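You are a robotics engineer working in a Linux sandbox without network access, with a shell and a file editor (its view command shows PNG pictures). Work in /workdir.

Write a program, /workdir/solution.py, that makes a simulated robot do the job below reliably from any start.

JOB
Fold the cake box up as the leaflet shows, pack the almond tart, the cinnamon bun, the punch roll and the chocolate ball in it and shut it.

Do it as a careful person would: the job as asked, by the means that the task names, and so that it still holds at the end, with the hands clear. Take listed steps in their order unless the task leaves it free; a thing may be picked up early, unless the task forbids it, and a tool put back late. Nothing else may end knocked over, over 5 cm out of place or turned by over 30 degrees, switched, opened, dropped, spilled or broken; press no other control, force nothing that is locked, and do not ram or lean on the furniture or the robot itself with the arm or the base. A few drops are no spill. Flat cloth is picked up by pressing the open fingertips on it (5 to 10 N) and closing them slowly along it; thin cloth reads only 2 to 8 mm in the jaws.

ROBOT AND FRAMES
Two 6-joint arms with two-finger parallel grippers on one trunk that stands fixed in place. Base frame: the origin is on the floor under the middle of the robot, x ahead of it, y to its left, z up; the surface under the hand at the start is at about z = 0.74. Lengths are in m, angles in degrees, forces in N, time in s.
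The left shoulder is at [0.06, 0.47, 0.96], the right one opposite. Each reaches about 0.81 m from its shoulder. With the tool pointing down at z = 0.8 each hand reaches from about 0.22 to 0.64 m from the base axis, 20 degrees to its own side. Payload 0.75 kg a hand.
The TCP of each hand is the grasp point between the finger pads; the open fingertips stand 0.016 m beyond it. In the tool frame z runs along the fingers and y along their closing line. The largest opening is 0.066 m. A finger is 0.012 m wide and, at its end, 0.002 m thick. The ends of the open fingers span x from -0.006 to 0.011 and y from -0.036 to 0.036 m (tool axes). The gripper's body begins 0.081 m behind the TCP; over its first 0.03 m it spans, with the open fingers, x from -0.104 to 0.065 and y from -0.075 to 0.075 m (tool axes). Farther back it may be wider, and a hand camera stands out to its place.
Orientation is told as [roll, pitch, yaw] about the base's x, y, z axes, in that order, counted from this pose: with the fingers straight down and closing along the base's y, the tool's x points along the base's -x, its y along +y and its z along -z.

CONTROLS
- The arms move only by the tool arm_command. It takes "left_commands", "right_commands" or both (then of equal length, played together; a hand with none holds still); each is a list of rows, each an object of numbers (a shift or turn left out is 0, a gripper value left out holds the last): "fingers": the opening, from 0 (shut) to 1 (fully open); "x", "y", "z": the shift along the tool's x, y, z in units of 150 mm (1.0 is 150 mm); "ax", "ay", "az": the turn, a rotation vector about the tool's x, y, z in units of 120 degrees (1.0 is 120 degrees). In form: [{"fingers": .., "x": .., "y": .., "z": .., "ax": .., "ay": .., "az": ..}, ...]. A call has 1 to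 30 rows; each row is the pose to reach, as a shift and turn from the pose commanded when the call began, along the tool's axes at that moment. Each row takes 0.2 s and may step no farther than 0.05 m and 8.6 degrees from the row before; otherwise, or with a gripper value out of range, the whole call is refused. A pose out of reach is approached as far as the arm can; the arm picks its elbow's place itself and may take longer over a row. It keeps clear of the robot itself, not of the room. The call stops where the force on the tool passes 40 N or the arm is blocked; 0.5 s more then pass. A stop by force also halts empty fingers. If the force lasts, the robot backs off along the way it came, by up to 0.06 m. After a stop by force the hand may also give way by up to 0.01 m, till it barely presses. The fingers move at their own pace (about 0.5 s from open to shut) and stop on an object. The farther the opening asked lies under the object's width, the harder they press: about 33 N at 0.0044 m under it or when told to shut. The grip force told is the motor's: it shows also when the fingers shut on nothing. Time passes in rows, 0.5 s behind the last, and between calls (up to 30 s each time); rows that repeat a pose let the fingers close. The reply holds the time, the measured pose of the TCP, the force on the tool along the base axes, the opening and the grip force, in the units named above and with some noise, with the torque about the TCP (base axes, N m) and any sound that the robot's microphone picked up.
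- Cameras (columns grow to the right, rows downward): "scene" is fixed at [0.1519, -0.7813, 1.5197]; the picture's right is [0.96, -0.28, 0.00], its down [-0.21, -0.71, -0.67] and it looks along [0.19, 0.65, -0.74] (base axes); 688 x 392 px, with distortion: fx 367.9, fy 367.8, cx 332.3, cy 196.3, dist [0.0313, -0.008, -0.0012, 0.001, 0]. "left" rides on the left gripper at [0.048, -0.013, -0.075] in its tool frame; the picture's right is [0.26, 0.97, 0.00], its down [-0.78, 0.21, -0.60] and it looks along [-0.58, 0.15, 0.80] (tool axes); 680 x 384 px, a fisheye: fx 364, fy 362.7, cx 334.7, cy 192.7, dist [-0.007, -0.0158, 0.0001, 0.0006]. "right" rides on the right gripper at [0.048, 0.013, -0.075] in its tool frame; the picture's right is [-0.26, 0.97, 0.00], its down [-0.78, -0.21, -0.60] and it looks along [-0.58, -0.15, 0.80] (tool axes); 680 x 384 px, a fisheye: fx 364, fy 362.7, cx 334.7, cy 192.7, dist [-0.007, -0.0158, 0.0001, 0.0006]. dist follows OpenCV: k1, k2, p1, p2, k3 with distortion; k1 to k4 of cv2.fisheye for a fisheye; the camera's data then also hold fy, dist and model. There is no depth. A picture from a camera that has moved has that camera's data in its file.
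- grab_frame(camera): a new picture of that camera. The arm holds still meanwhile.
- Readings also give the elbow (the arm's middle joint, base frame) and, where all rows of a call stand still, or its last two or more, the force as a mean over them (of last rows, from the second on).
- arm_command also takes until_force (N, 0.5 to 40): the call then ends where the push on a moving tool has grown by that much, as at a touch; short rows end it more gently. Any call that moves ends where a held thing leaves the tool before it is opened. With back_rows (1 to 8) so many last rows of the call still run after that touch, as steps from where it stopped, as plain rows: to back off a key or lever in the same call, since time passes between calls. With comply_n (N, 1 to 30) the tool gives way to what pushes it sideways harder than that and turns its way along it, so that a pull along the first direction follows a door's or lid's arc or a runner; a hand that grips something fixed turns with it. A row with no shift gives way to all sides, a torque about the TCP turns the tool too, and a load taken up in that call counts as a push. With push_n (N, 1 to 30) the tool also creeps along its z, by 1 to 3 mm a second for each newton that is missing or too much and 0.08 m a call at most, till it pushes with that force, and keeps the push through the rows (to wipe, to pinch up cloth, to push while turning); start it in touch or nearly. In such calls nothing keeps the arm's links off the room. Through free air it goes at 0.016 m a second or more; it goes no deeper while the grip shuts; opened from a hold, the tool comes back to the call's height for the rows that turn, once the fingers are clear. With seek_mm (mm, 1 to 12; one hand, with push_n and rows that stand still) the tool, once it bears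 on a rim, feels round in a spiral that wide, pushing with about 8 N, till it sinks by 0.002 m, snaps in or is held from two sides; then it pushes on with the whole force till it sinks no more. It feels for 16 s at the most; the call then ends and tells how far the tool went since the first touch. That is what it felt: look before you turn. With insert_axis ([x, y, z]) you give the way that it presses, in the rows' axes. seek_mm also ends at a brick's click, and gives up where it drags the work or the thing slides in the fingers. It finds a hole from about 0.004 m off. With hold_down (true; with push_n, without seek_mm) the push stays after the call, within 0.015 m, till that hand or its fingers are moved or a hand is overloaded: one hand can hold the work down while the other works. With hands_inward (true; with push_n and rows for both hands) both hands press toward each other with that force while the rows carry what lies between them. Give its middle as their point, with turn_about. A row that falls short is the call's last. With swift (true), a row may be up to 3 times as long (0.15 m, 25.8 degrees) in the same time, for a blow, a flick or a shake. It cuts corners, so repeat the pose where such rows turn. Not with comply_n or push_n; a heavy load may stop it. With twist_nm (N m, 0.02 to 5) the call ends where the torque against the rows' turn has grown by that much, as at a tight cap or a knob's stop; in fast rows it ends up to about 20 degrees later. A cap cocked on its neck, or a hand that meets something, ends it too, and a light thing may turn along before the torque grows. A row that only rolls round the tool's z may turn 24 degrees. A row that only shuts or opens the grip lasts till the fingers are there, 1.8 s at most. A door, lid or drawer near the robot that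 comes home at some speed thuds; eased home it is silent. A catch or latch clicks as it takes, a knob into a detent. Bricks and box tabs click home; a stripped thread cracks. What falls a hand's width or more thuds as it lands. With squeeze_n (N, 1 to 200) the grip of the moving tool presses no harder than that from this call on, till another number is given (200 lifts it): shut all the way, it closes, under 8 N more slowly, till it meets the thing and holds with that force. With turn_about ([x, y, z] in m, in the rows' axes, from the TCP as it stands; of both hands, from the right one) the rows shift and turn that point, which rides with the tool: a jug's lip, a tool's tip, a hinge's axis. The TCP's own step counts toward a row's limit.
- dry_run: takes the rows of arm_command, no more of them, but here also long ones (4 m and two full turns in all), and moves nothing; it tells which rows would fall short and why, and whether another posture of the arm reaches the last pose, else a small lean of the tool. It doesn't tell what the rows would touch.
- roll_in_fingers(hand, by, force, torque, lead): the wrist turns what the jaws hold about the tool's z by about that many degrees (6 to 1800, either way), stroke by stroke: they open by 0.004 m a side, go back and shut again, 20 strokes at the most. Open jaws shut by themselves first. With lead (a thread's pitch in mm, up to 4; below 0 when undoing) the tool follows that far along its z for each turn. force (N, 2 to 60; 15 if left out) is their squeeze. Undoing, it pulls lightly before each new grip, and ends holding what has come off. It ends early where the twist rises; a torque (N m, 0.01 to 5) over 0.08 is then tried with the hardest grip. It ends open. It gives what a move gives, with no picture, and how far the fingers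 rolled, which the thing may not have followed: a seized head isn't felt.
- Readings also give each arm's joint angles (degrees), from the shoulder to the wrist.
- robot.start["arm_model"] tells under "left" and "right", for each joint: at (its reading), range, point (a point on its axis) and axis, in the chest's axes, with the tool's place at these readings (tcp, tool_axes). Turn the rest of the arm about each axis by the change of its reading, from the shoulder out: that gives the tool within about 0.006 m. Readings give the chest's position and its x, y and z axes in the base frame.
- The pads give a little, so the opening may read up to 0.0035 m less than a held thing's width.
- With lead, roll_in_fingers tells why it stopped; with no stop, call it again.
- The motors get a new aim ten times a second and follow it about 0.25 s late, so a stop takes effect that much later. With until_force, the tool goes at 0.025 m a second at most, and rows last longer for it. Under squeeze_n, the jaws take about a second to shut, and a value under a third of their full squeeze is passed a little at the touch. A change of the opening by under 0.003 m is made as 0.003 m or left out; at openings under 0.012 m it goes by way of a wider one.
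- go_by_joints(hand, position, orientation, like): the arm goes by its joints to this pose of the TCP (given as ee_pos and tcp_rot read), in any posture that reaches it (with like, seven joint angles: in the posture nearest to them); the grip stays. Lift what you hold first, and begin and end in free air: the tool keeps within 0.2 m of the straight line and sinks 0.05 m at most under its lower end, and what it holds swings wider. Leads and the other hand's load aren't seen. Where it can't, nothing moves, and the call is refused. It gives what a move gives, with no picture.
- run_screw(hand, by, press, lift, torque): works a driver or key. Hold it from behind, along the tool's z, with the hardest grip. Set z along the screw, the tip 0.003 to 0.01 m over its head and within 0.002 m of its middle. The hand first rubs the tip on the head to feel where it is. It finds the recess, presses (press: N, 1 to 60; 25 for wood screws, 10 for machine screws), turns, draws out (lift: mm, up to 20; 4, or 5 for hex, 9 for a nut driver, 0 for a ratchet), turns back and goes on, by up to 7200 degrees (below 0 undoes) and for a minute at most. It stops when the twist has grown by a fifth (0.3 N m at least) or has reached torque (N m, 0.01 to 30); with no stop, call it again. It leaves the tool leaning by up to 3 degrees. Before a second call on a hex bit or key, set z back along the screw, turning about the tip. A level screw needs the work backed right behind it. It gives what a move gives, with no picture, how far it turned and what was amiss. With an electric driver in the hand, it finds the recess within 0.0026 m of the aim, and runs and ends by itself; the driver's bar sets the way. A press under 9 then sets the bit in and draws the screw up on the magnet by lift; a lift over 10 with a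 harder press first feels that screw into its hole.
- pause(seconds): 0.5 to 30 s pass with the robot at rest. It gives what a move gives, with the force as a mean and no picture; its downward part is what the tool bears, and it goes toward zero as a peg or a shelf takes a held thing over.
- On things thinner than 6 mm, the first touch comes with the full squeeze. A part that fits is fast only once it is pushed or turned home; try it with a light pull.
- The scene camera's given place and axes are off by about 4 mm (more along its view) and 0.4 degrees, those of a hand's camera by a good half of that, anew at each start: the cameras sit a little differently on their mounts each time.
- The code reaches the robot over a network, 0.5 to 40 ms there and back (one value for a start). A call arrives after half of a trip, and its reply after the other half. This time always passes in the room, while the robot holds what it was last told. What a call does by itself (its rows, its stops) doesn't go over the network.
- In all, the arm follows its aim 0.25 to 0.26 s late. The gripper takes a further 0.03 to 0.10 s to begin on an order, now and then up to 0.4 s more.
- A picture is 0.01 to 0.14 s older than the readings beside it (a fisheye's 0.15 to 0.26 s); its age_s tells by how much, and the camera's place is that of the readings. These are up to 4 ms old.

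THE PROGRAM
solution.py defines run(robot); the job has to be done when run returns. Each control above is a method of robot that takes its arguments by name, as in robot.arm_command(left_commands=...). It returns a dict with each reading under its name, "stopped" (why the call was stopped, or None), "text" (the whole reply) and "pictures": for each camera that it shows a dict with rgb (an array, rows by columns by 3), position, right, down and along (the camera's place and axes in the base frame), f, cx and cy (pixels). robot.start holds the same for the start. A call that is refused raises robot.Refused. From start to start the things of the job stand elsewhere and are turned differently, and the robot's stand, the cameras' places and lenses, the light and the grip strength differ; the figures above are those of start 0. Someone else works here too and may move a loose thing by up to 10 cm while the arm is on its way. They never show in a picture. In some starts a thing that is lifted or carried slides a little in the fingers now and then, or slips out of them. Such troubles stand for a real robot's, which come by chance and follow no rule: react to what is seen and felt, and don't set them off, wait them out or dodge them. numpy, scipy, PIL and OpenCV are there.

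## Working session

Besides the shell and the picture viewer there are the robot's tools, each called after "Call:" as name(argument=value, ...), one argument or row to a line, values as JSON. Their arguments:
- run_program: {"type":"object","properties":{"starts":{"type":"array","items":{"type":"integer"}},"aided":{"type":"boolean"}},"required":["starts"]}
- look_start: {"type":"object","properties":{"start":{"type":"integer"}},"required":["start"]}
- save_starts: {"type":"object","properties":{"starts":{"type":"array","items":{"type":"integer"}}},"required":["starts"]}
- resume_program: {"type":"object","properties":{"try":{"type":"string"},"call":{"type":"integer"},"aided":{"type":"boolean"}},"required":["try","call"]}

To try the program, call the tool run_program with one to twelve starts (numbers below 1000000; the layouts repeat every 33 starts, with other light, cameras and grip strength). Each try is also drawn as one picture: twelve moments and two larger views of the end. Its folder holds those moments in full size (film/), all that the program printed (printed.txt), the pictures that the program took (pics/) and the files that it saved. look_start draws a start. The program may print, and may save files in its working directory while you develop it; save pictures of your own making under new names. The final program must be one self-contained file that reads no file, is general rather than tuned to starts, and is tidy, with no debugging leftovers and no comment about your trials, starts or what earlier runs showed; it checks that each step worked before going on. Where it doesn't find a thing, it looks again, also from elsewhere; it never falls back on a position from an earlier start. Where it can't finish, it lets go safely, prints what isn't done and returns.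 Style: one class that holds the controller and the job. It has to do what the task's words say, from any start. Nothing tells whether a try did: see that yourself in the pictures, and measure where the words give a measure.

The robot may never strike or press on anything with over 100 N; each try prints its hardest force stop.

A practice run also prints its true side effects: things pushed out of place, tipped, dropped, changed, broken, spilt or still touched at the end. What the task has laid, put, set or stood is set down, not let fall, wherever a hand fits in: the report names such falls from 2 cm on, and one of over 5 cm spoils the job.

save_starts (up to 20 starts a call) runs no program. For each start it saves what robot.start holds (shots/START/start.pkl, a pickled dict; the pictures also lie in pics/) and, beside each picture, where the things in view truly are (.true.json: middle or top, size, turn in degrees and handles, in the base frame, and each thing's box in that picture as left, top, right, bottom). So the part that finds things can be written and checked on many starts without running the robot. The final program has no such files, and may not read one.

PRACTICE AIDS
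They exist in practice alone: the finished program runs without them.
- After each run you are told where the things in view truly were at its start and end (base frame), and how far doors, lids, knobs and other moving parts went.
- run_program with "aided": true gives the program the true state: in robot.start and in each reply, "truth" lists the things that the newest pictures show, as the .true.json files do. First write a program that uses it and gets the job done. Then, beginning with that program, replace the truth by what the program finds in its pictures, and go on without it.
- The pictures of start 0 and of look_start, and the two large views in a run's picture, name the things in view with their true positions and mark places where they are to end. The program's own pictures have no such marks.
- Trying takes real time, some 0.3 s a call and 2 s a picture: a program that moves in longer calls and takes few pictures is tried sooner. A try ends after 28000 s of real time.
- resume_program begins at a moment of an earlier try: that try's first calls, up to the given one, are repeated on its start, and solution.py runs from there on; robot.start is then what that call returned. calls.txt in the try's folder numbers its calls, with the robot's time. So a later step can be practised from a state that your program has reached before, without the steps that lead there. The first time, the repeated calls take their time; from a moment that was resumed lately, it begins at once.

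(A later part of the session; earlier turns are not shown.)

View /workdir/v/b.png

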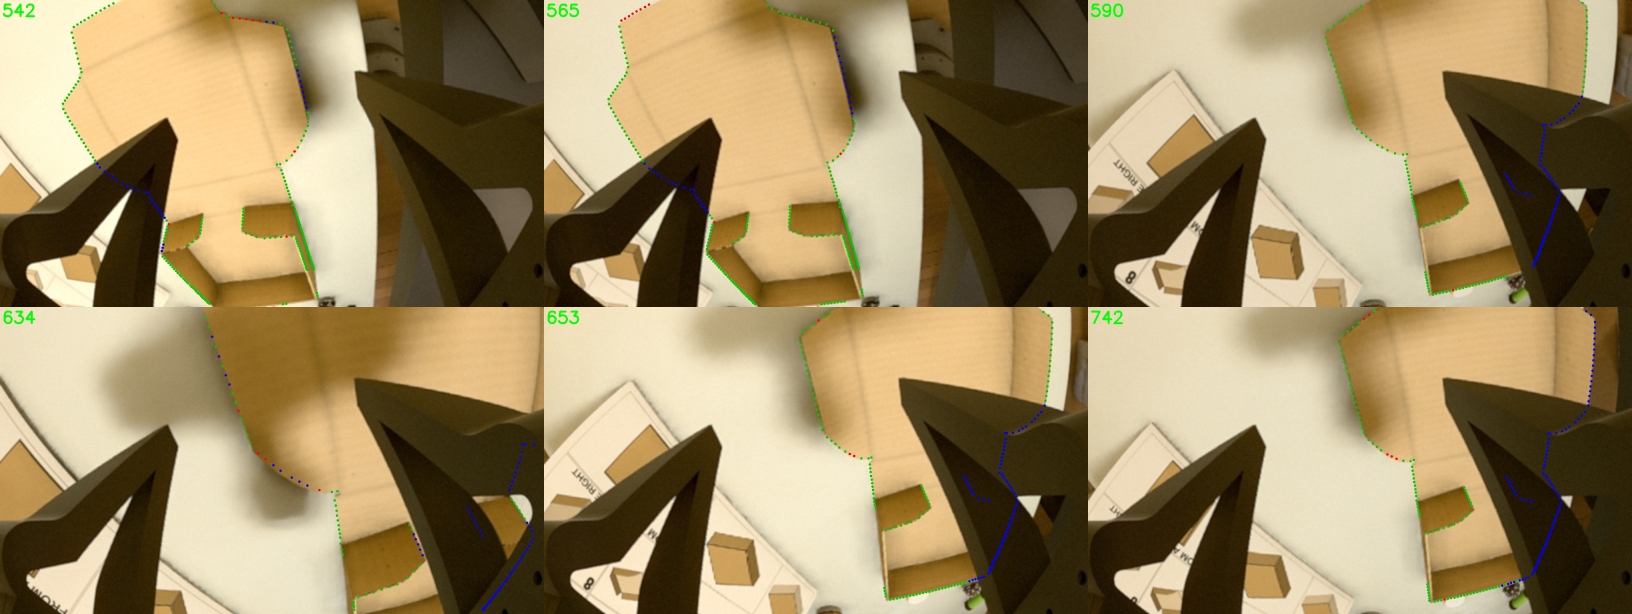

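View /workdir/v/a.png

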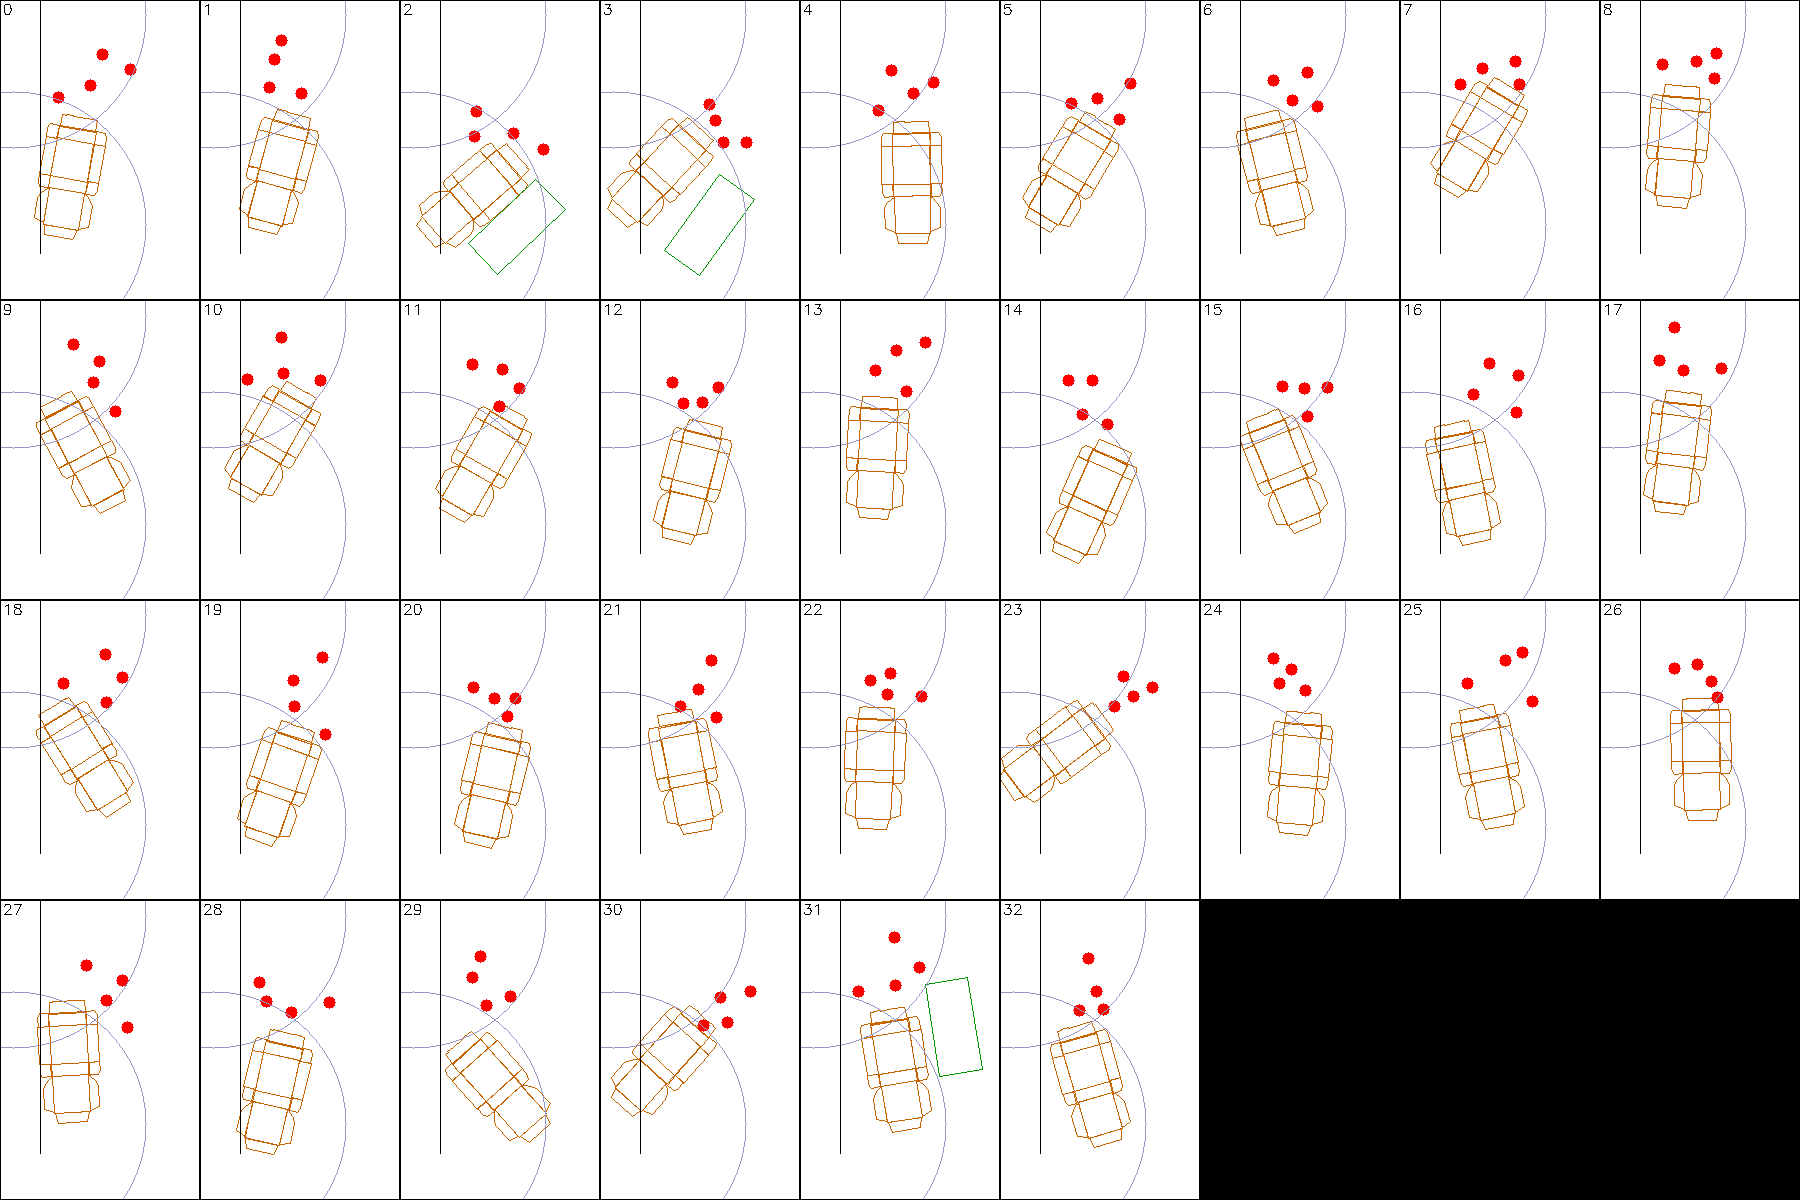

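```bash
cd /workdir && wc -l *.py && cat core.py
```

```text
    13 cal1.py
    43 cal2.py
    15 cal3.py
   534 core.py
   494 core_old.py
   534 core_v5.py
    61 dev.py
   154 dev_old.py
    13 fing.py
    17 fing2.py
    12 fing3.py
    38 fing4.py
   477 job.py
    20 kin.py
    27 lay.py
    73 lib.py
    18 mont.py
    23 mosaic.py
     6 off.py
    12 plat.py
    29 rect.py
     6 show.py
    10 solution.py
     9 t1.py
     8 t2.py
    22 t3.py
    14 t4.py
     9 t5.py
     5 t6.py
    12 tab.py
    15 tab2.py
    60 vis0.py
  2783 total
import re

import cv2
import numpy as np
from scipy.ndimage import map_coordinates
from scipy.spatial.transform import Rotation

# Lengths are in millimetres and angles in degrees, except in calls to the robot.
TABLE = 740.0
HANDS = ('left', 'right')
SIDE = {'right': 1, 'left': -1}
DOWN = np.diag([-1.0, 1.0, -1.0])
EX, EY, EZ = np.eye(3)

# The arm: upper arm (forward, up), forearm, wrist to TCP.
UPPER, FORE, HAND = np.array([59.6, 0.0, 300.0]), 300.0, 199.7
TIP = np.array([3.7, 0.0, 16.0])
# Silhouette lines of the finger nearer to the hand camera and of the farther one.
FINGER_LINES = np.array([
    [[[9, 4.4, 14], [14, 18.1, -14]], [[7, -0.2, 16], [1.5, -0.25, 16]], [[-1.45, 0, 14], [-3.95, 0, -14]]],
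    [[[9, 5.6, 14], [14, 20.5, -14]], [[7, -0.25, 16], [1.5, -0.25, 16]], [[-1.15, 0, 14], [-7.0, 0, -14]]]])


class Trouble(Exception):
    """A step could not be done."""


class Stopped(Trouble):
    """A move was cut short."""


def mirrored(half):
    return half + [(-x, y) for x, y in half[::-1]]


def blank():
    """The panels of the box: name -> (parent, point on the crease, crease axis, outline), lying flat.

    The origin is the middle of the floor; y runs towards the lid and x towards the right side.
    """
    panels = {
        'floor': (None, (0, 0), (1, 0), mirrored([(83.5, -87.1), (83.5, 87.1)])),
        'front': ('floor', (0, -87.1), (-1, 0), mirrored([(84.3, -139.2), (84.3, -87.1)])),
        'top': ('front', (0, -139.2), (-1, 0), mirrored([(81.3, -143.9), (82.5, -139.2)])),
        'inner': ('top', (0, -143.9), (-1, 0), mirrored(
            [(29.5, -194.5), (30.5, -196.2), (62, -196.2), (63, -194.5), (78.5, -194.5), (81.3, -143.9)])),
        'back': ('floor', (0, 87.1), (1, 0), mirrored([(83, 87.1), (83, 139.3)])),
        'lid': ('back', (0, 139.3), (1, 0), mirrored([(80.3, 139.3), (80.3, 307)])),
        'flap': ('lid', (0, 307), (1, 0), mirrored([(75, 307), (64, 352.4)])),
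    }
    for s, tag in ((1, '+'), (-1, '-')):
        for name, parent, point, axis, outline in (
                ('side', 'floor', (83.5, 0), (0, -s), [(83.5, -84.7), (135.6, -84.7), (135.6, 84.7), (83.5, 84.7)]),
                ('ear', 'side' + tag, (110, -84.7), (-1, 0),
                 [(86, -144.4), (124.5, -144.4), (134.5, -126), (134.5, -84.7), (86, -84.7)]),
                ('heel', 'side' + tag, (110, 84.7), (1, 0),
                 [(86.3, 84.7), (134.5, 84.7), (134.5, 122.5), (124.3, 142), (86.3, 142)]),
                ('wing', 'lid', (80.3, 222), (0, -s),
                 [(80.3, 143.8), (88, 146.5), (96, 152), (110.3, 168), (124.3, 192), (124.3, 284.6), (80.3, 302)])):
            panels[name + tag] = (parent, (s * point[0], point[1]), axis, [(s * x, y) for x, y in outline][::s])
    return panels


PANELS = blank()
NAMES = list(PANELS)
SLOTS = [[(s * 28, -84), (s * 28, -80.3), (s * 64.5, -80.3), (s * 64.5, -84)][::s] for s in (1, -1)]

# Layout of the estimated state: for each arm its joint offsets, base shift and camera mount;
# the scene camera's mount; the box's place (x, y, yaw) and its creases; the error of one picture.
ARM = {'left': 0, 'right': 15}
SCENE, BOX, SHOT, SIZE = 30, 36, 52, 58
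CREASE = {name: BOX + 2 + i for i, name in enumerate(NAMES) if i}


def turn(axis, angle=None):
    """Rotation matrix about a unit axis, or of a rotation vector."""
    axis = np.asarray(axis, float)
    return cv2.Rodrigues(np.radians(axis if angle is None else axis * angle))[0]


def turn_vector(R):
    return Rotation.from_matrix(R).as_rotvec(degrees=True)


def unit(v):
    v = np.asarray(v, float)
    return v / (np.linalg.norm(v, axis=-1, keepdims=True) + 1e-12)


def wrap(angle):
    return (angle + 180) % 360 - 180


def chain(hand, q):
    """TCP, tool axes and the (point, axis) of each joint at joint angles q."""
    s = SIDE[hand]
    shoulder = np.array([60.0, -470.0 * s, 960.0])
    A = turn(EZ, s * q[0])
    elbow = shoulder + A @ turn(EY, q[1]) @ UPPER
    F = A @ turn(EY, q[1] + q[2])
    wrist = elbow + FORE * F[:, 2]
    G = F @ turn(EZ, s * q[3])
    R = G @ turn(EY, q[4]) @ turn(EZ, s * q[5])
    joints = [(shoulder, s * EZ), (shoulder, A[:, 1]), (elbow, A[:, 1]),
              (wrist, s * F[:, 2]), (wrist, G[:, 1]), (wrist, s * R[:, 2])]
    return wrist + HAND * R[:, 2], R, joints


def solve(hand, p, R, like=None):
    """Joint angles of a tool pose, in the wrist posture nearest to `like`; None out of reach."""
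    s = SIDE[hand]
    w = p - HAND * R[:, 2] - [60.0, -470.0 * s, 960.0]
    d, upper = np.linalg.norm(w), np.linalg.norm(UPPER)
    if not 60 < d < upper + FORE:
        return None
    heading, slope = np.degrees([np.arctan2(w[1], w[0]), np.arctan2(np.hypot(w[0], w[1]), w[2])])
    lift = slope - np.degrees(np.arccos((upper ** 2 + d * d - FORE ** 2) / (2 * upper * d))
                              + np.arctan2(UPPER[0], UPPER[2]))
    fore = slope + np.degrees(np.arccos((FORE ** 2 + d * d - upper ** 2) / (2 * FORE * d)))
    M = (turn(EZ, heading) @ turn(EY, fore)).T @ R
    bend, roll = np.degrees([np.arccos(np.clip(M[2, 2], -1, 1)), np.arctan2(M[1, 2], M[0, 2])])
    if like is not None and abs(wrap(s * roll - like[3])) > 90:
        bend, roll = -bend, wrap(roll + 180)
    N = (turn(EZ, roll) @ turn(EY, bend)).T @ M
    return np.array([s * heading, lift, fore - lift, s * roll, bend, s * np.degrees(np.arctan2(N[1, 0], N[0, 0]))])


def servo_error(hand, q, press=0.0):
    """How far each joint sags past its command while the tool presses down, and how far friction holds it back."""
    p, R, joints = chain(hand, q)
    shoulder, elbow, wrist = joints[0][0], joints[2][0], joints[3][0]
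    weights = [(shoulder + 0.65 * (elbow - shoulder), 8.8, 1), (elbow + 0.6 * (wrist - elbow), 8.3, 2),
               (wrist + R @ [-8, 0, 90], 7.4, 5), (p + R @ TIP, -press, 5)]
    load = np.array([sum(w * (a[1] * (c[0] - o[0]) - a[0] * (c[1] - o[1])) for c, w, k in weights if k >= j) / 1000
                     for j, (o, a) in enumerate(joints)])
    return load * [0, 0.152, 0.145, 0.85, 0.8, 0], np.array([0.24, 0.3 + 0.055 * abs(load[1]), 0.46, 0.15, 0.1, 0.38])


def project(lens, position, axes, points):
    """Pixels of points for a camera at `position` whose `axes` are its right, down and along."""
    x, y, z = np.moveaxis((points - position) @ axes, -1, 0)
    k = lens['dist']
    if lens['model'] == 'fisheye':
        r = np.hypot(x, y) + 1e-9
        t = np.arctan2(r, z)
        scale = t * np.polyval([k[3], k[2], k[1], k[0], 1], t * t) / r
        u, v, unseen = x * scale, y * scale, t > 1.35
    else:
        x, y = x / np.maximum(z, 1), y / np.maximum(z, 1)
        r = x * x + y * y
        scale = np.polyval([k[4], k[1], k[0], 1], r)
        u = x * scale + 2 * k[2] * x * y + k[3] * (r + 2 * x * x)
        v = y * scale + 2 * k[3] * x * y + k[2] * (r + 2 * y * y)
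        unseen = r > 2.5
    pixels = np.stack([u * lens['f'] + lens['cx'], v * lens['fy'] + lens['cy']], -1)
    pixels[unseen] = -1000
    return pixels


def panel_frames(x):
    """For each panel the rotation and shift that take its flat coordinates to the base frame."""
    frames = {'floor': (turn(EZ, x[BOX + 2]), np.array([x[BOX], x[BOX + 1], TABLE + 1]))}
    for name in NAMES[1:]:
        parent, point, axis, _ = PANELS[name]
        R, t = frames[parent]
        folded = R @ turn([*axis, 0], x[CREASE[name]])
        frames[name] = folded, t + (R - folded) @ [*point, 0]
    return frames


def inside(outline, points):
    a = np.asarray(outline, float)
    b = np.roll(a, -1, 0)
    x, y = points[:, :1], points[:, 1:2]
    spans = (a[:, 1] > y) != (b[:, 1] > y)
    return (spans & (x < a[:, 0] + (y - a[:, 1]) * (b[:, 0] - a[:, 0]) / (b[:, 1] - a[:, 1] + 1e-9))).sum(1) % 2 == 1


def first_hit(frames, origin, points):
    """Distance along the rays from origin through the points to the nearest card, and that panel's index."""
    rays = unit(points - origin)
    depth, which = np.full(len(rays), np.inf), np.full(len(rays), -1)
    for i, name in enumerate(NAMES):
        R, t = frames[name]
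        o, d = (origin - t) @ R, rays @ R
        s = -o[2] / np.where(abs(d[:, 2]) < 1e-9, 1e-9, d[:, 2])
        at = o[:2] + s[:, None] * d[:, :2]
        hit = (s > 0) & (s < depth) & inside(PANELS[name][3], at)
        if not i:
            hit &= ~inside(SLOTS[0], at) & ~inside(SLOTS[1], at)
        depth[hit], which[hit] = s[hit], i
    return depth, which


def edge_samples(step=5.0):
    """Points along all panel edges: panel index, flat place, direction and inward normal."""
    index, place, along = [], [], []
    for i, outline in list(enumerate(p[3] for p in PANELS.values())) + [(0, s) for s in SLOTS]:
        corners = np.array(outline, float)
        for a, b in zip(corners, np.roll(corners, -1, 0)):
            length = np.linalg.norm(b - a)
            count = int((length - 3) / step)
            for k in range(count):
                index.append(i)
                place.append([*(a + unit(b - a) * (1.5 + (length - 3) * (k + 0.5) / count)), 0])
                along.append([*unit(b - a), 0])
    return np.array(index), np.array(place), np.array(along), np.cross(EZ, along)


EDGE_PANEL, EDGE_PLACE, EDGE_ALONG, EDGE_INWARD = edge_samples()


class Core:
    def __init__(self, robot):
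        self.robot = robot
        self.reading = robot.start
        self.x = np.zeros(SIZE)
        arm = [1, 0.7, 0.7, 3, 3, 4, 6, 6, 4, 0.9, 0.9, 3.4, 0.25, 0.25, 0.25]
        self.P = np.diag(np.square(arm * 2 + [4, 4, 10, 0.5, 0.5, 0.5] + [15, 15, 3] + [0.01] * 13 + [1] * 6))
        self.aim = {}
        self.way = {hand: np.zeros(6) for hand in HANDS}
        self.goal = {}
        self.press = {hand: 0.0 for hand in HANDS}
        self.gap = {hand: 66.0 for hand in HANDS}
        self.merit = 0
        self.calls = 0  # DEV

    # ---- where the hands and cameras truly are

    def joints(self, hand):
        r = self.reading
        R = Rotation.from_euler('xyz', r[hand + '_tcp_rot'], degrees=True).as_matrix() @ DOWN
        told = np.delete(r[hand + '_joint angles'], 2)
        q = solve(hand, 1000 * np.array(r[hand + '_ee_pos']), R, told)
        return told if q is None or abs(q - told).max() > 0.5 else q

    def tool(self, hand, q=None, x=None):
        x = (self.x if x is None else x)[ARM[hand]:]
        p, R, _ = chain(hand, (self.joints(hand) if q is None else q) + x[:6])
        return p + x[6:9], R

    def joints_for(self, hand, p, R, like=None):
        x = self.x[ARM[hand]:]
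        q = solve(hand, p - x[6:9], R, like)
        return None if q is None else q - x[:6]

    def opening(self, hand):
        return 1000 * self.reading[hand + '_opening']

    @staticmethod
    def mount(hand, x):
        """Place and axes of a hand's camera in its tool frame."""
        s, x = SIDE[hand], x[ARM[hand]:]
        axes = np.array([[-0.2560 * s, -0.7757, -0.5768], [0.9667, -0.2054 * s, -0.1527 * s], [0, -0.5967, 0.8025]])
        return np.array([48, 12.45 * s, -74.6]) + axes @ x[9:12], axes @ turn(x[12:15])

    def camera(self, shot, x=None):
        x = self.x if x is None else x
        if shot['name'] == 'scene':
            axes = np.c_[shot['right'], shot['down'], shot['along']]
            return 1000 * np.array(shot['position']) + axes @ x[SCENE:SCENE + 3], axes @ turn(x[SCENE + 3:SCENE + 6])
        p, R = self.tool(shot['name'], shot['joints'], x)
        place, axes = self.mount(shot['name'], x)
        return p + R @ place + x[SHOT:SHOT + 3], turn(x[SHOT + 3:SHOT + 6]) @ R @ axes

    def call(self, control, **arguments):
        self.calls += 1  # DEV
        try:
            reply = getattr(self.robot, control)(**arguments)
        except self.robot.Refused as refusal:
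            print('REFUSED', control, refusal)  # DEV
            raise Stopped(str(refusal)) from refusal
        if 'time' in reply:
            self.reading = reply
        self.reply = reply  # DEV
        return reply

    def photo(self, name):
        if name != 'scene':
            self.call('pause', seconds=0.5)
        shot = dict(self.call('grab_frame', camera=name)['pictures'][name], name=name)
        if name != 'scene':
            shot['joints'], shot['opening'] = self.joints(name), self.opening(name)
        self.x[SHOT:] = 0
        self.P[SHOT:], self.P[:, SHOT:] = 0, 0
        self.P[SHOT:, SHOT:] = np.diag(np.square([0.5] * 3 + [0.12] * 3))
        return shot

    # ---- fitting the model to pictures

    def fit(self, shot, find_edges, rounds=7, free=None):
        """Updates the state from the edges in one picture; returns the share of the expected edges that agree.

        find_edges(x) gives a function from a state to pixels, the edges' normals there, and a search along those.
        """
        x, P = self.x.copy(), self.P.copy()
        information = np.linalg.inv(self.P)
        for k in range(rounds):
            spread = P + self.P * 0.3 ** k
            pixels, normal, search = find_edges(x)
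            if len(normal) < 8:
                self.merit = -np.inf
                return 0.0
            here = pixels(x)
            J = np.zeros((len(here), SIZE))
            for i in free or self.free(shot):
                J[:, i] = ((pixels(x + 0.01 * np.eye(SIZE)[i]) - here) * normal).sum(1) / 0.01
            sigma = np.sqrt(np.einsum('ij,jk,ik->i', J, spread, J))
            offset, found, expected = search(here, np.clip(2.5 * sigma + 2.5, 3, 45))
            step = np.zeros(SIZE)
            for scale in (1, 0.5, 0.25, 0.25):
                noise = np.hypot(0.7, scale * sigma)
                weight = found / (1 + ((offset - J @ step) / noise) ** 2) / (4 * noise ** 2)
                P = np.linalg.inv(information + J.T @ (J * weight[:, None]))
                step = P @ (J.T @ (weight * offset) - information @ (x - self.x))
            x = x + step
        self.x, self.P = x, (P + P.T) / 2
        self.debug = here, normal, offset, found  # DEV
        agrees = found & (abs(offset - J @ step) < 1.5)
        self.merit = expected @ np.where(agrees, 2, -2)
        return float(expected @ agrees / max(expected.sum(), 20))

    def free(self, shot):
        own = range(SCENE, BOX) if shot['name'] == 'scene' else \
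            [*range(ARM[shot['name']], ARM[shot['name']] + 15), *range(SHOT, SIZE)]
        return [*own, *(i for i in range(BOX, SHOT) if self.P[i, i] > 0.001)]

    @staticmethod
    def profiles(image, pixels, normal, reach=48, outside=0.0):
        steps = np.arange(-reach, reach + 0.1, 0.5)
        at = pixels[:, None] + normal[:, None] * steps[:, None]
        return steps, map_coordinates(image, [at[..., 1], at[..., 0]], order=1, cval=outside)

    @staticmethod
    def best_step(steps, score, width, least):
        """The strongest peak of each row of scores within the width, preferring near ones."""
        peak = (score[:, 1:-1] >= score[:, :-2]) & (score[:, 1:-1] > score[:, 2:]) & (score[:, :-2] > 0) & (score[:, 2:] > 0)
        near = np.clip(1 - 0.5 * (steps[1:-1] / width[:, None]) ** 2, 0, 1) * (abs(steps[1:-1]) <= width[:, None])
        rated = np.where(peak & (score[:, 1:-1] > least), np.minimum(score[:, 1:-1], 6 * least) * near + 0.01 * score[:, 1:-1] * (near > 0), 0)
        k, i = rated.argmax(1) + 1, np.arange(len(score))
        a, b, c = score[i, k - 1], score[i, k], score[i, k + 1]
        return steps[k] + np.clip(0.25 * (a - c) / np.minimum(a - 2 * b + c, -1e-9), -0.5, 0.5), rated.max(1) > 0

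    def fit_fingers(self, shot):
        hand = shot['name']
        points, along, core = [], [], []
        for s, lines in zip((SIDE[hand], -SIDE[hand]), FINGER_LINES):
            pad = np.array([0, s * shot['opening'] / 2, 0])
            for a, b in lines * [1, s, 1]:
                for t in np.linspace(0, 1, 10 if abs(a[2] - b[2]) else 5):
                    points.append(pad + a + t * (b - a))
                    along.append(unit(b - a))
                    core.append(pad + [4, 0.5 * s, 0])
        points, along, core = np.array(points), np.array(along), np.array(core)
        grey = cv2.GaussianBlur(shot['rgb'].astype(np.float32).mean(2), (0, 0), 0.7)

        def find_edges(x):
            def pixels(state, at=points):
                return project(shot, *self.mount(hand, state), at)
            normal = unit(pixels(x, points + 0.1 * along) - pixels(x)) @ [[0, -1], [1, 0]]
            normal *= -np.sign(((pixels(x, core) - pixels(x)) * normal).sum(1))[:, None]

            def search(here, width):
                steps, values = self.profiles(grey, here, normal)
                rise = (values[:, 4:] - values[:, :-4]) * (values[:, :-4] < 0.6 * values[:, 4:])
                return *self.best_step(steps[2:-2], rise, width, 20), np.ones(len(here))
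            return pixels, normal, search
        return self.fit(shot, find_edges)

    def box_edges(self, shot):
        rgb = cv2.GaussianBlur(shot['rgb'].astype(np.float32), (0, 0), 0.8)
        brown, blue = (0.73 * rgb[..., 0] - rgb[..., 2]) / 120, rgb[..., 2] / 120
        light, bright = np.log(rgb.mean(2) + 8), rgb.max(2)
        dark = cv2.erode((bright < 0.27 * np.percentile(bright, 90)).astype(np.float32), np.ones((3, 3)))
        dark = cv2.dilate(dark, np.ones((7, 7)))
        height, width_ = bright.shape

        def find_edges(x, panels=NAMES):
            frames = panel_frames(x)
            eye, axes = self.camera(shot, x)
            R = np.array([frames[n][0] for n in NAMES])[EDGE_PANEL]
            shift = np.array([frames[n][1] for n in NAMES])[EDGE_PANEL]
            points = np.einsum('nij,nj->ni', R, EDGE_PLACE) + shift
            along, inward = np.einsum('nij,nj->ni', R, EDGE_ALONG), np.einsum('nij,nj->ni', R, EDGE_INWARD)
            ray, distance = unit(points - eye), np.linalg.norm(points - eye, axis=1)
            across = unit(np.cross(ray, along))
            facing = (across * inward).sum(1)
            across *= np.sign(facing)[:, None]
            # The silhouette is the edge of whichever face of the card lies farther out.
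            place = EDGE_PLACE - 0.8 * np.sign((across * R[:, :, 2]).sum(1))[:, None] * EZ
            gap = across * (distance * 1.6 / shot['f'])[:, None]
            depth_in, own = first_hit(frames, eye, points + gap)
            depth_out, behind = first_hit(frames, eye, points - gap)
            far_out = first_hit(frames, eye, points - 2.2 * gap)[1]
            uv = project(shot, eye, axes, points)
            seen = (own == EDGE_PANEL) & (abs(facing) > 0.1) & (uv > 3).all(1) & (uv < [width_ - 4, height - 4]).all(1)
            outline = (behind < 0) & (far_out < 0)
            # In front of flat card an upright panel shows as darker.
            level = np.array([abs(frames[n][0][2, 2]) for n in NAMES])
            overlap = (behind >= 0) & (far_out == behind) & (depth_out > distance + 8) & (level[behind] > level[EDGE_PANEL] + 0.4)
            use = seen & (outline | overlap) & np.isin(EDGE_PANEL, [NAMES.index(n) for n in panels])
            panel, place, outline = EDGE_PANEL[use], place[use], outline[use]
            normal = unit(project(shot, eye, axes, points[use] + 0.1 * along[use]) - uv[use]) @ [[0, -1], [1, 0]]
            normal *= np.sign(((project(shot, eye, axes, (points + gap)[use]) - uv[use]) * normal).sum(1))[:, None]

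            def pixels(state):
                moved = panel_frames(state)
                turned = np.array([moved[n][0] for n in NAMES])[panel]
                at = np.einsum('nij,nj->ni', turned, place) + np.array([moved[n][1] for n in NAMES])[panel]
                return project(shot, *self.camera(shot, state), at)

            def search(here, width):
                def rise(image):
                    values = self.profiles(image, here, normal)[1]
                    return values[:, 6:] - values[:, :-6]
                steps, hidden = self.profiles(dark, here, normal, outside=1.0)
                score = np.where(outline[:, None], np.minimum(rise(brown), -rise(blue)), -rise(light))
                score[(hidden[:, 6:] > 0) | (hidden[:, :-6] > 0)] = 0
                clear = hidden[:, abs(steps) < 3].max(1, initial=0) == 0
                return *self.best_step(steps[3:-3], score, width, 0.08), clear * np.where(outline, 1, 0.4)
            return pixels, normal, search
        return find_edges

    def fit_box(self, shot):
        return self.fit(shot, self.box_edges(shot))

    def loosen(self, shift=0.0, yaw=0.0):
        standing = [(i, 1.5) for i in CREASE.values() if abs(self.x[i]) > 8 and self.P[i, i] < 9]
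        for i, sigma in [(BOX, shift), (BOX + 1, shift), (BOX + 2, yaw)] + standing:
            self.P[i, i] += sigma ** 2

    def expect(self, name, angle, sigma):
        i = CREASE[name]
        self.x[i] = angle
        self.P[i], self.P[:, i] = 0, 0
        self.P[i, i] = sigma ** 2

    # ---- moving

    def jump(self, hand, q):
        """Goes by the joints to these angles, which also fixes the pose commanded."""
        way = np.sign(q - self.joints(hand))
        sag, friction = servo_error(hand, q)
        aim = q - sag + friction * way
        p, R, _ = chain(hand, aim)
        position, orientation = np.round(p / 1000, 5), Rotation.from_matrix(R @ DOWN).as_euler('xyz', degrees=True)
        self.call('go_by_joints', hand=hand, position=position.tolist(), orientation=orientation.tolist(),
                  like=np.insert(q, 2, 0).tolist())
        self.aim[hand], self.way[hand], self.goal[hand] = aim, way, q

    def send(self, plans, again=2, **options):
        """Plays rows of (joint aims, opening in mm or None) for one or both hands."""
        steps = {hand: [] for hand in plans}
        for hand, plan in plans.items():
            last = self.aim[hand]
            for aim, opening in plan:
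                (p0, R0, _), (p, R, _) = chain(hand, last), chain(hand, aim)
                parts = int(max(np.linalg.norm(p - p0) / 46, np.linalg.norm(turn_vector(R0.T @ R)) / 8.2)) + 1
                steps[hand] += [(last + (aim - last) * (k + 1) / parts, opening) for k in range(parts)]
                last = aim
        count = max(map(len, steps.values()))
        for first in range(0, count, 30):
            commands = {}
            for hand, plan in steps.items():
                p0, R0, _ = chain(hand, self.aim[hand])
                rows = []
                for k in range(first, min(first + 30, count)):
                    aim, opening = plan[min(k, len(plan) - 1)]
                    p, R, _ = chain(hand, aim)
                    row = dict(zip(('x', 'y', 'z', 'ax', 'ay', 'az'),
                                   [*((p - p0) @ R0 / 150).tolist(), *(turn_vector(R0.T @ R) / 120).tolist()]))
                    if opening is not None:
                        row['fingers'] = float(np.clip(opening / 66, 0, 1))
                    rows.append(row)
                commands[hand + '_commands'] = rows
                self.aim[hand] = aim
            reply = self.call('arm_command', **commands, **options)
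            stopped = reply['stopped'] or ''.join(re.findall('out of reach.*', reply['text']))
            if not stopped:
                continue
            self.note('STOP ' + stopped[:150], hand)  # DEV
            for hand in plans:
                q = self.joints(hand)
                self.aim[hand] = q - servo_error(hand, q)[0]
            # When card slips in the jaws or they let go of it, the robot drops its command: it is given again.
            row = re.search(r'row (\d+)', stopped)
            if row and again and ('left the tool' in stopped or 'short by 0.0 m' in stopped):
                done = first + int(row.group(1)) - 1
                rest = {hand: plan[min(done, len(plan) - 1):] for hand, plan in steps.items()}
                return self.send(rest, again - 1, **options)
            for hand in plans:
                self.goal[hand] = self.joints(hand)
                self.way[hand], self.press[hand], self.gap[hand] = np.zeros(6), 0.0, self.opening(hand)
            raise Stopped(stopped)

    def plan(self, hand, poses, speed=25.0, spin=6.5, press=0.0, jaws=66.0, steady=False):
        """Rows that take the tool through (TCP, axes, opening) poses, making up for sag and friction."""
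        q, rows = self.goal[hand], []
        p0, R0 = self.tool(hand, q)
        way, before, pressed = self.way[hand], self.gap[hand], self.press[hand]
        for p, R, opening in poses:
            twist = turn_vector(R @ R0.T)
            opening = before if opening is None else opening
            count = int(np.ceil(max(1, np.linalg.norm(p - p0) / speed, np.linalg.norm(twist) / spin,
                                    abs(press - pressed) / 6, abs(opening - before) / jaws)))
            for t in np.arange(1, count + 1) / count:
                new = self.joints_for(hand, p0 + t * (p - p0), turn(twist * t) @ R0, q)
                if new is None:
                    raise Trouble('a place is out of reach')
                way = np.where((abs(new - q) > 0.02) & (not steady), np.sign(new - q), way)
                q = new
                sag, friction = servo_error(hand, q, pressed + t * (press - pressed))
                rows.append((q - sag + friction * way, before + t * (opening - before)))
            p0, R0, before, pressed = p, R, opening, press
        self.goal[hand], self.way[hand], self.press[hand], self.gap[hand] = q, way, press, before
        return rows

    def move(self, hand, poses, speed=25.0, spin=6.5, press=0.0, jaws=66.0, steady=False, wait=0, **options):
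        rows = self.plan(hand, poses, speed, spin, press, jaws, steady)
        self.send({hand: rows + rows[-1:] * wait}, **options)

    def trim(self, hand, tolerance=0.7, tries=4):
        """Nudges the joints until the tool has come to its goal."""
        goal = self.goal[hand]
        friction = servo_error(hand, goal)[1]
        for _ in range(tries):
            error = goal - self.joints(hand)
            off = abs(error) * [9, 9, 6, 3.5, 3.5, 1] > 0.6 * tolerance
            if not off.any():
                break
            way = np.where(off, np.sign(error), self.way[hand])
            aim = self.aim[hand] + off * error + 0.8 * friction * (way - self.way[hand])
            self.way[hand] = way
            self.send({hand: [(aim, None)] * 2})
```

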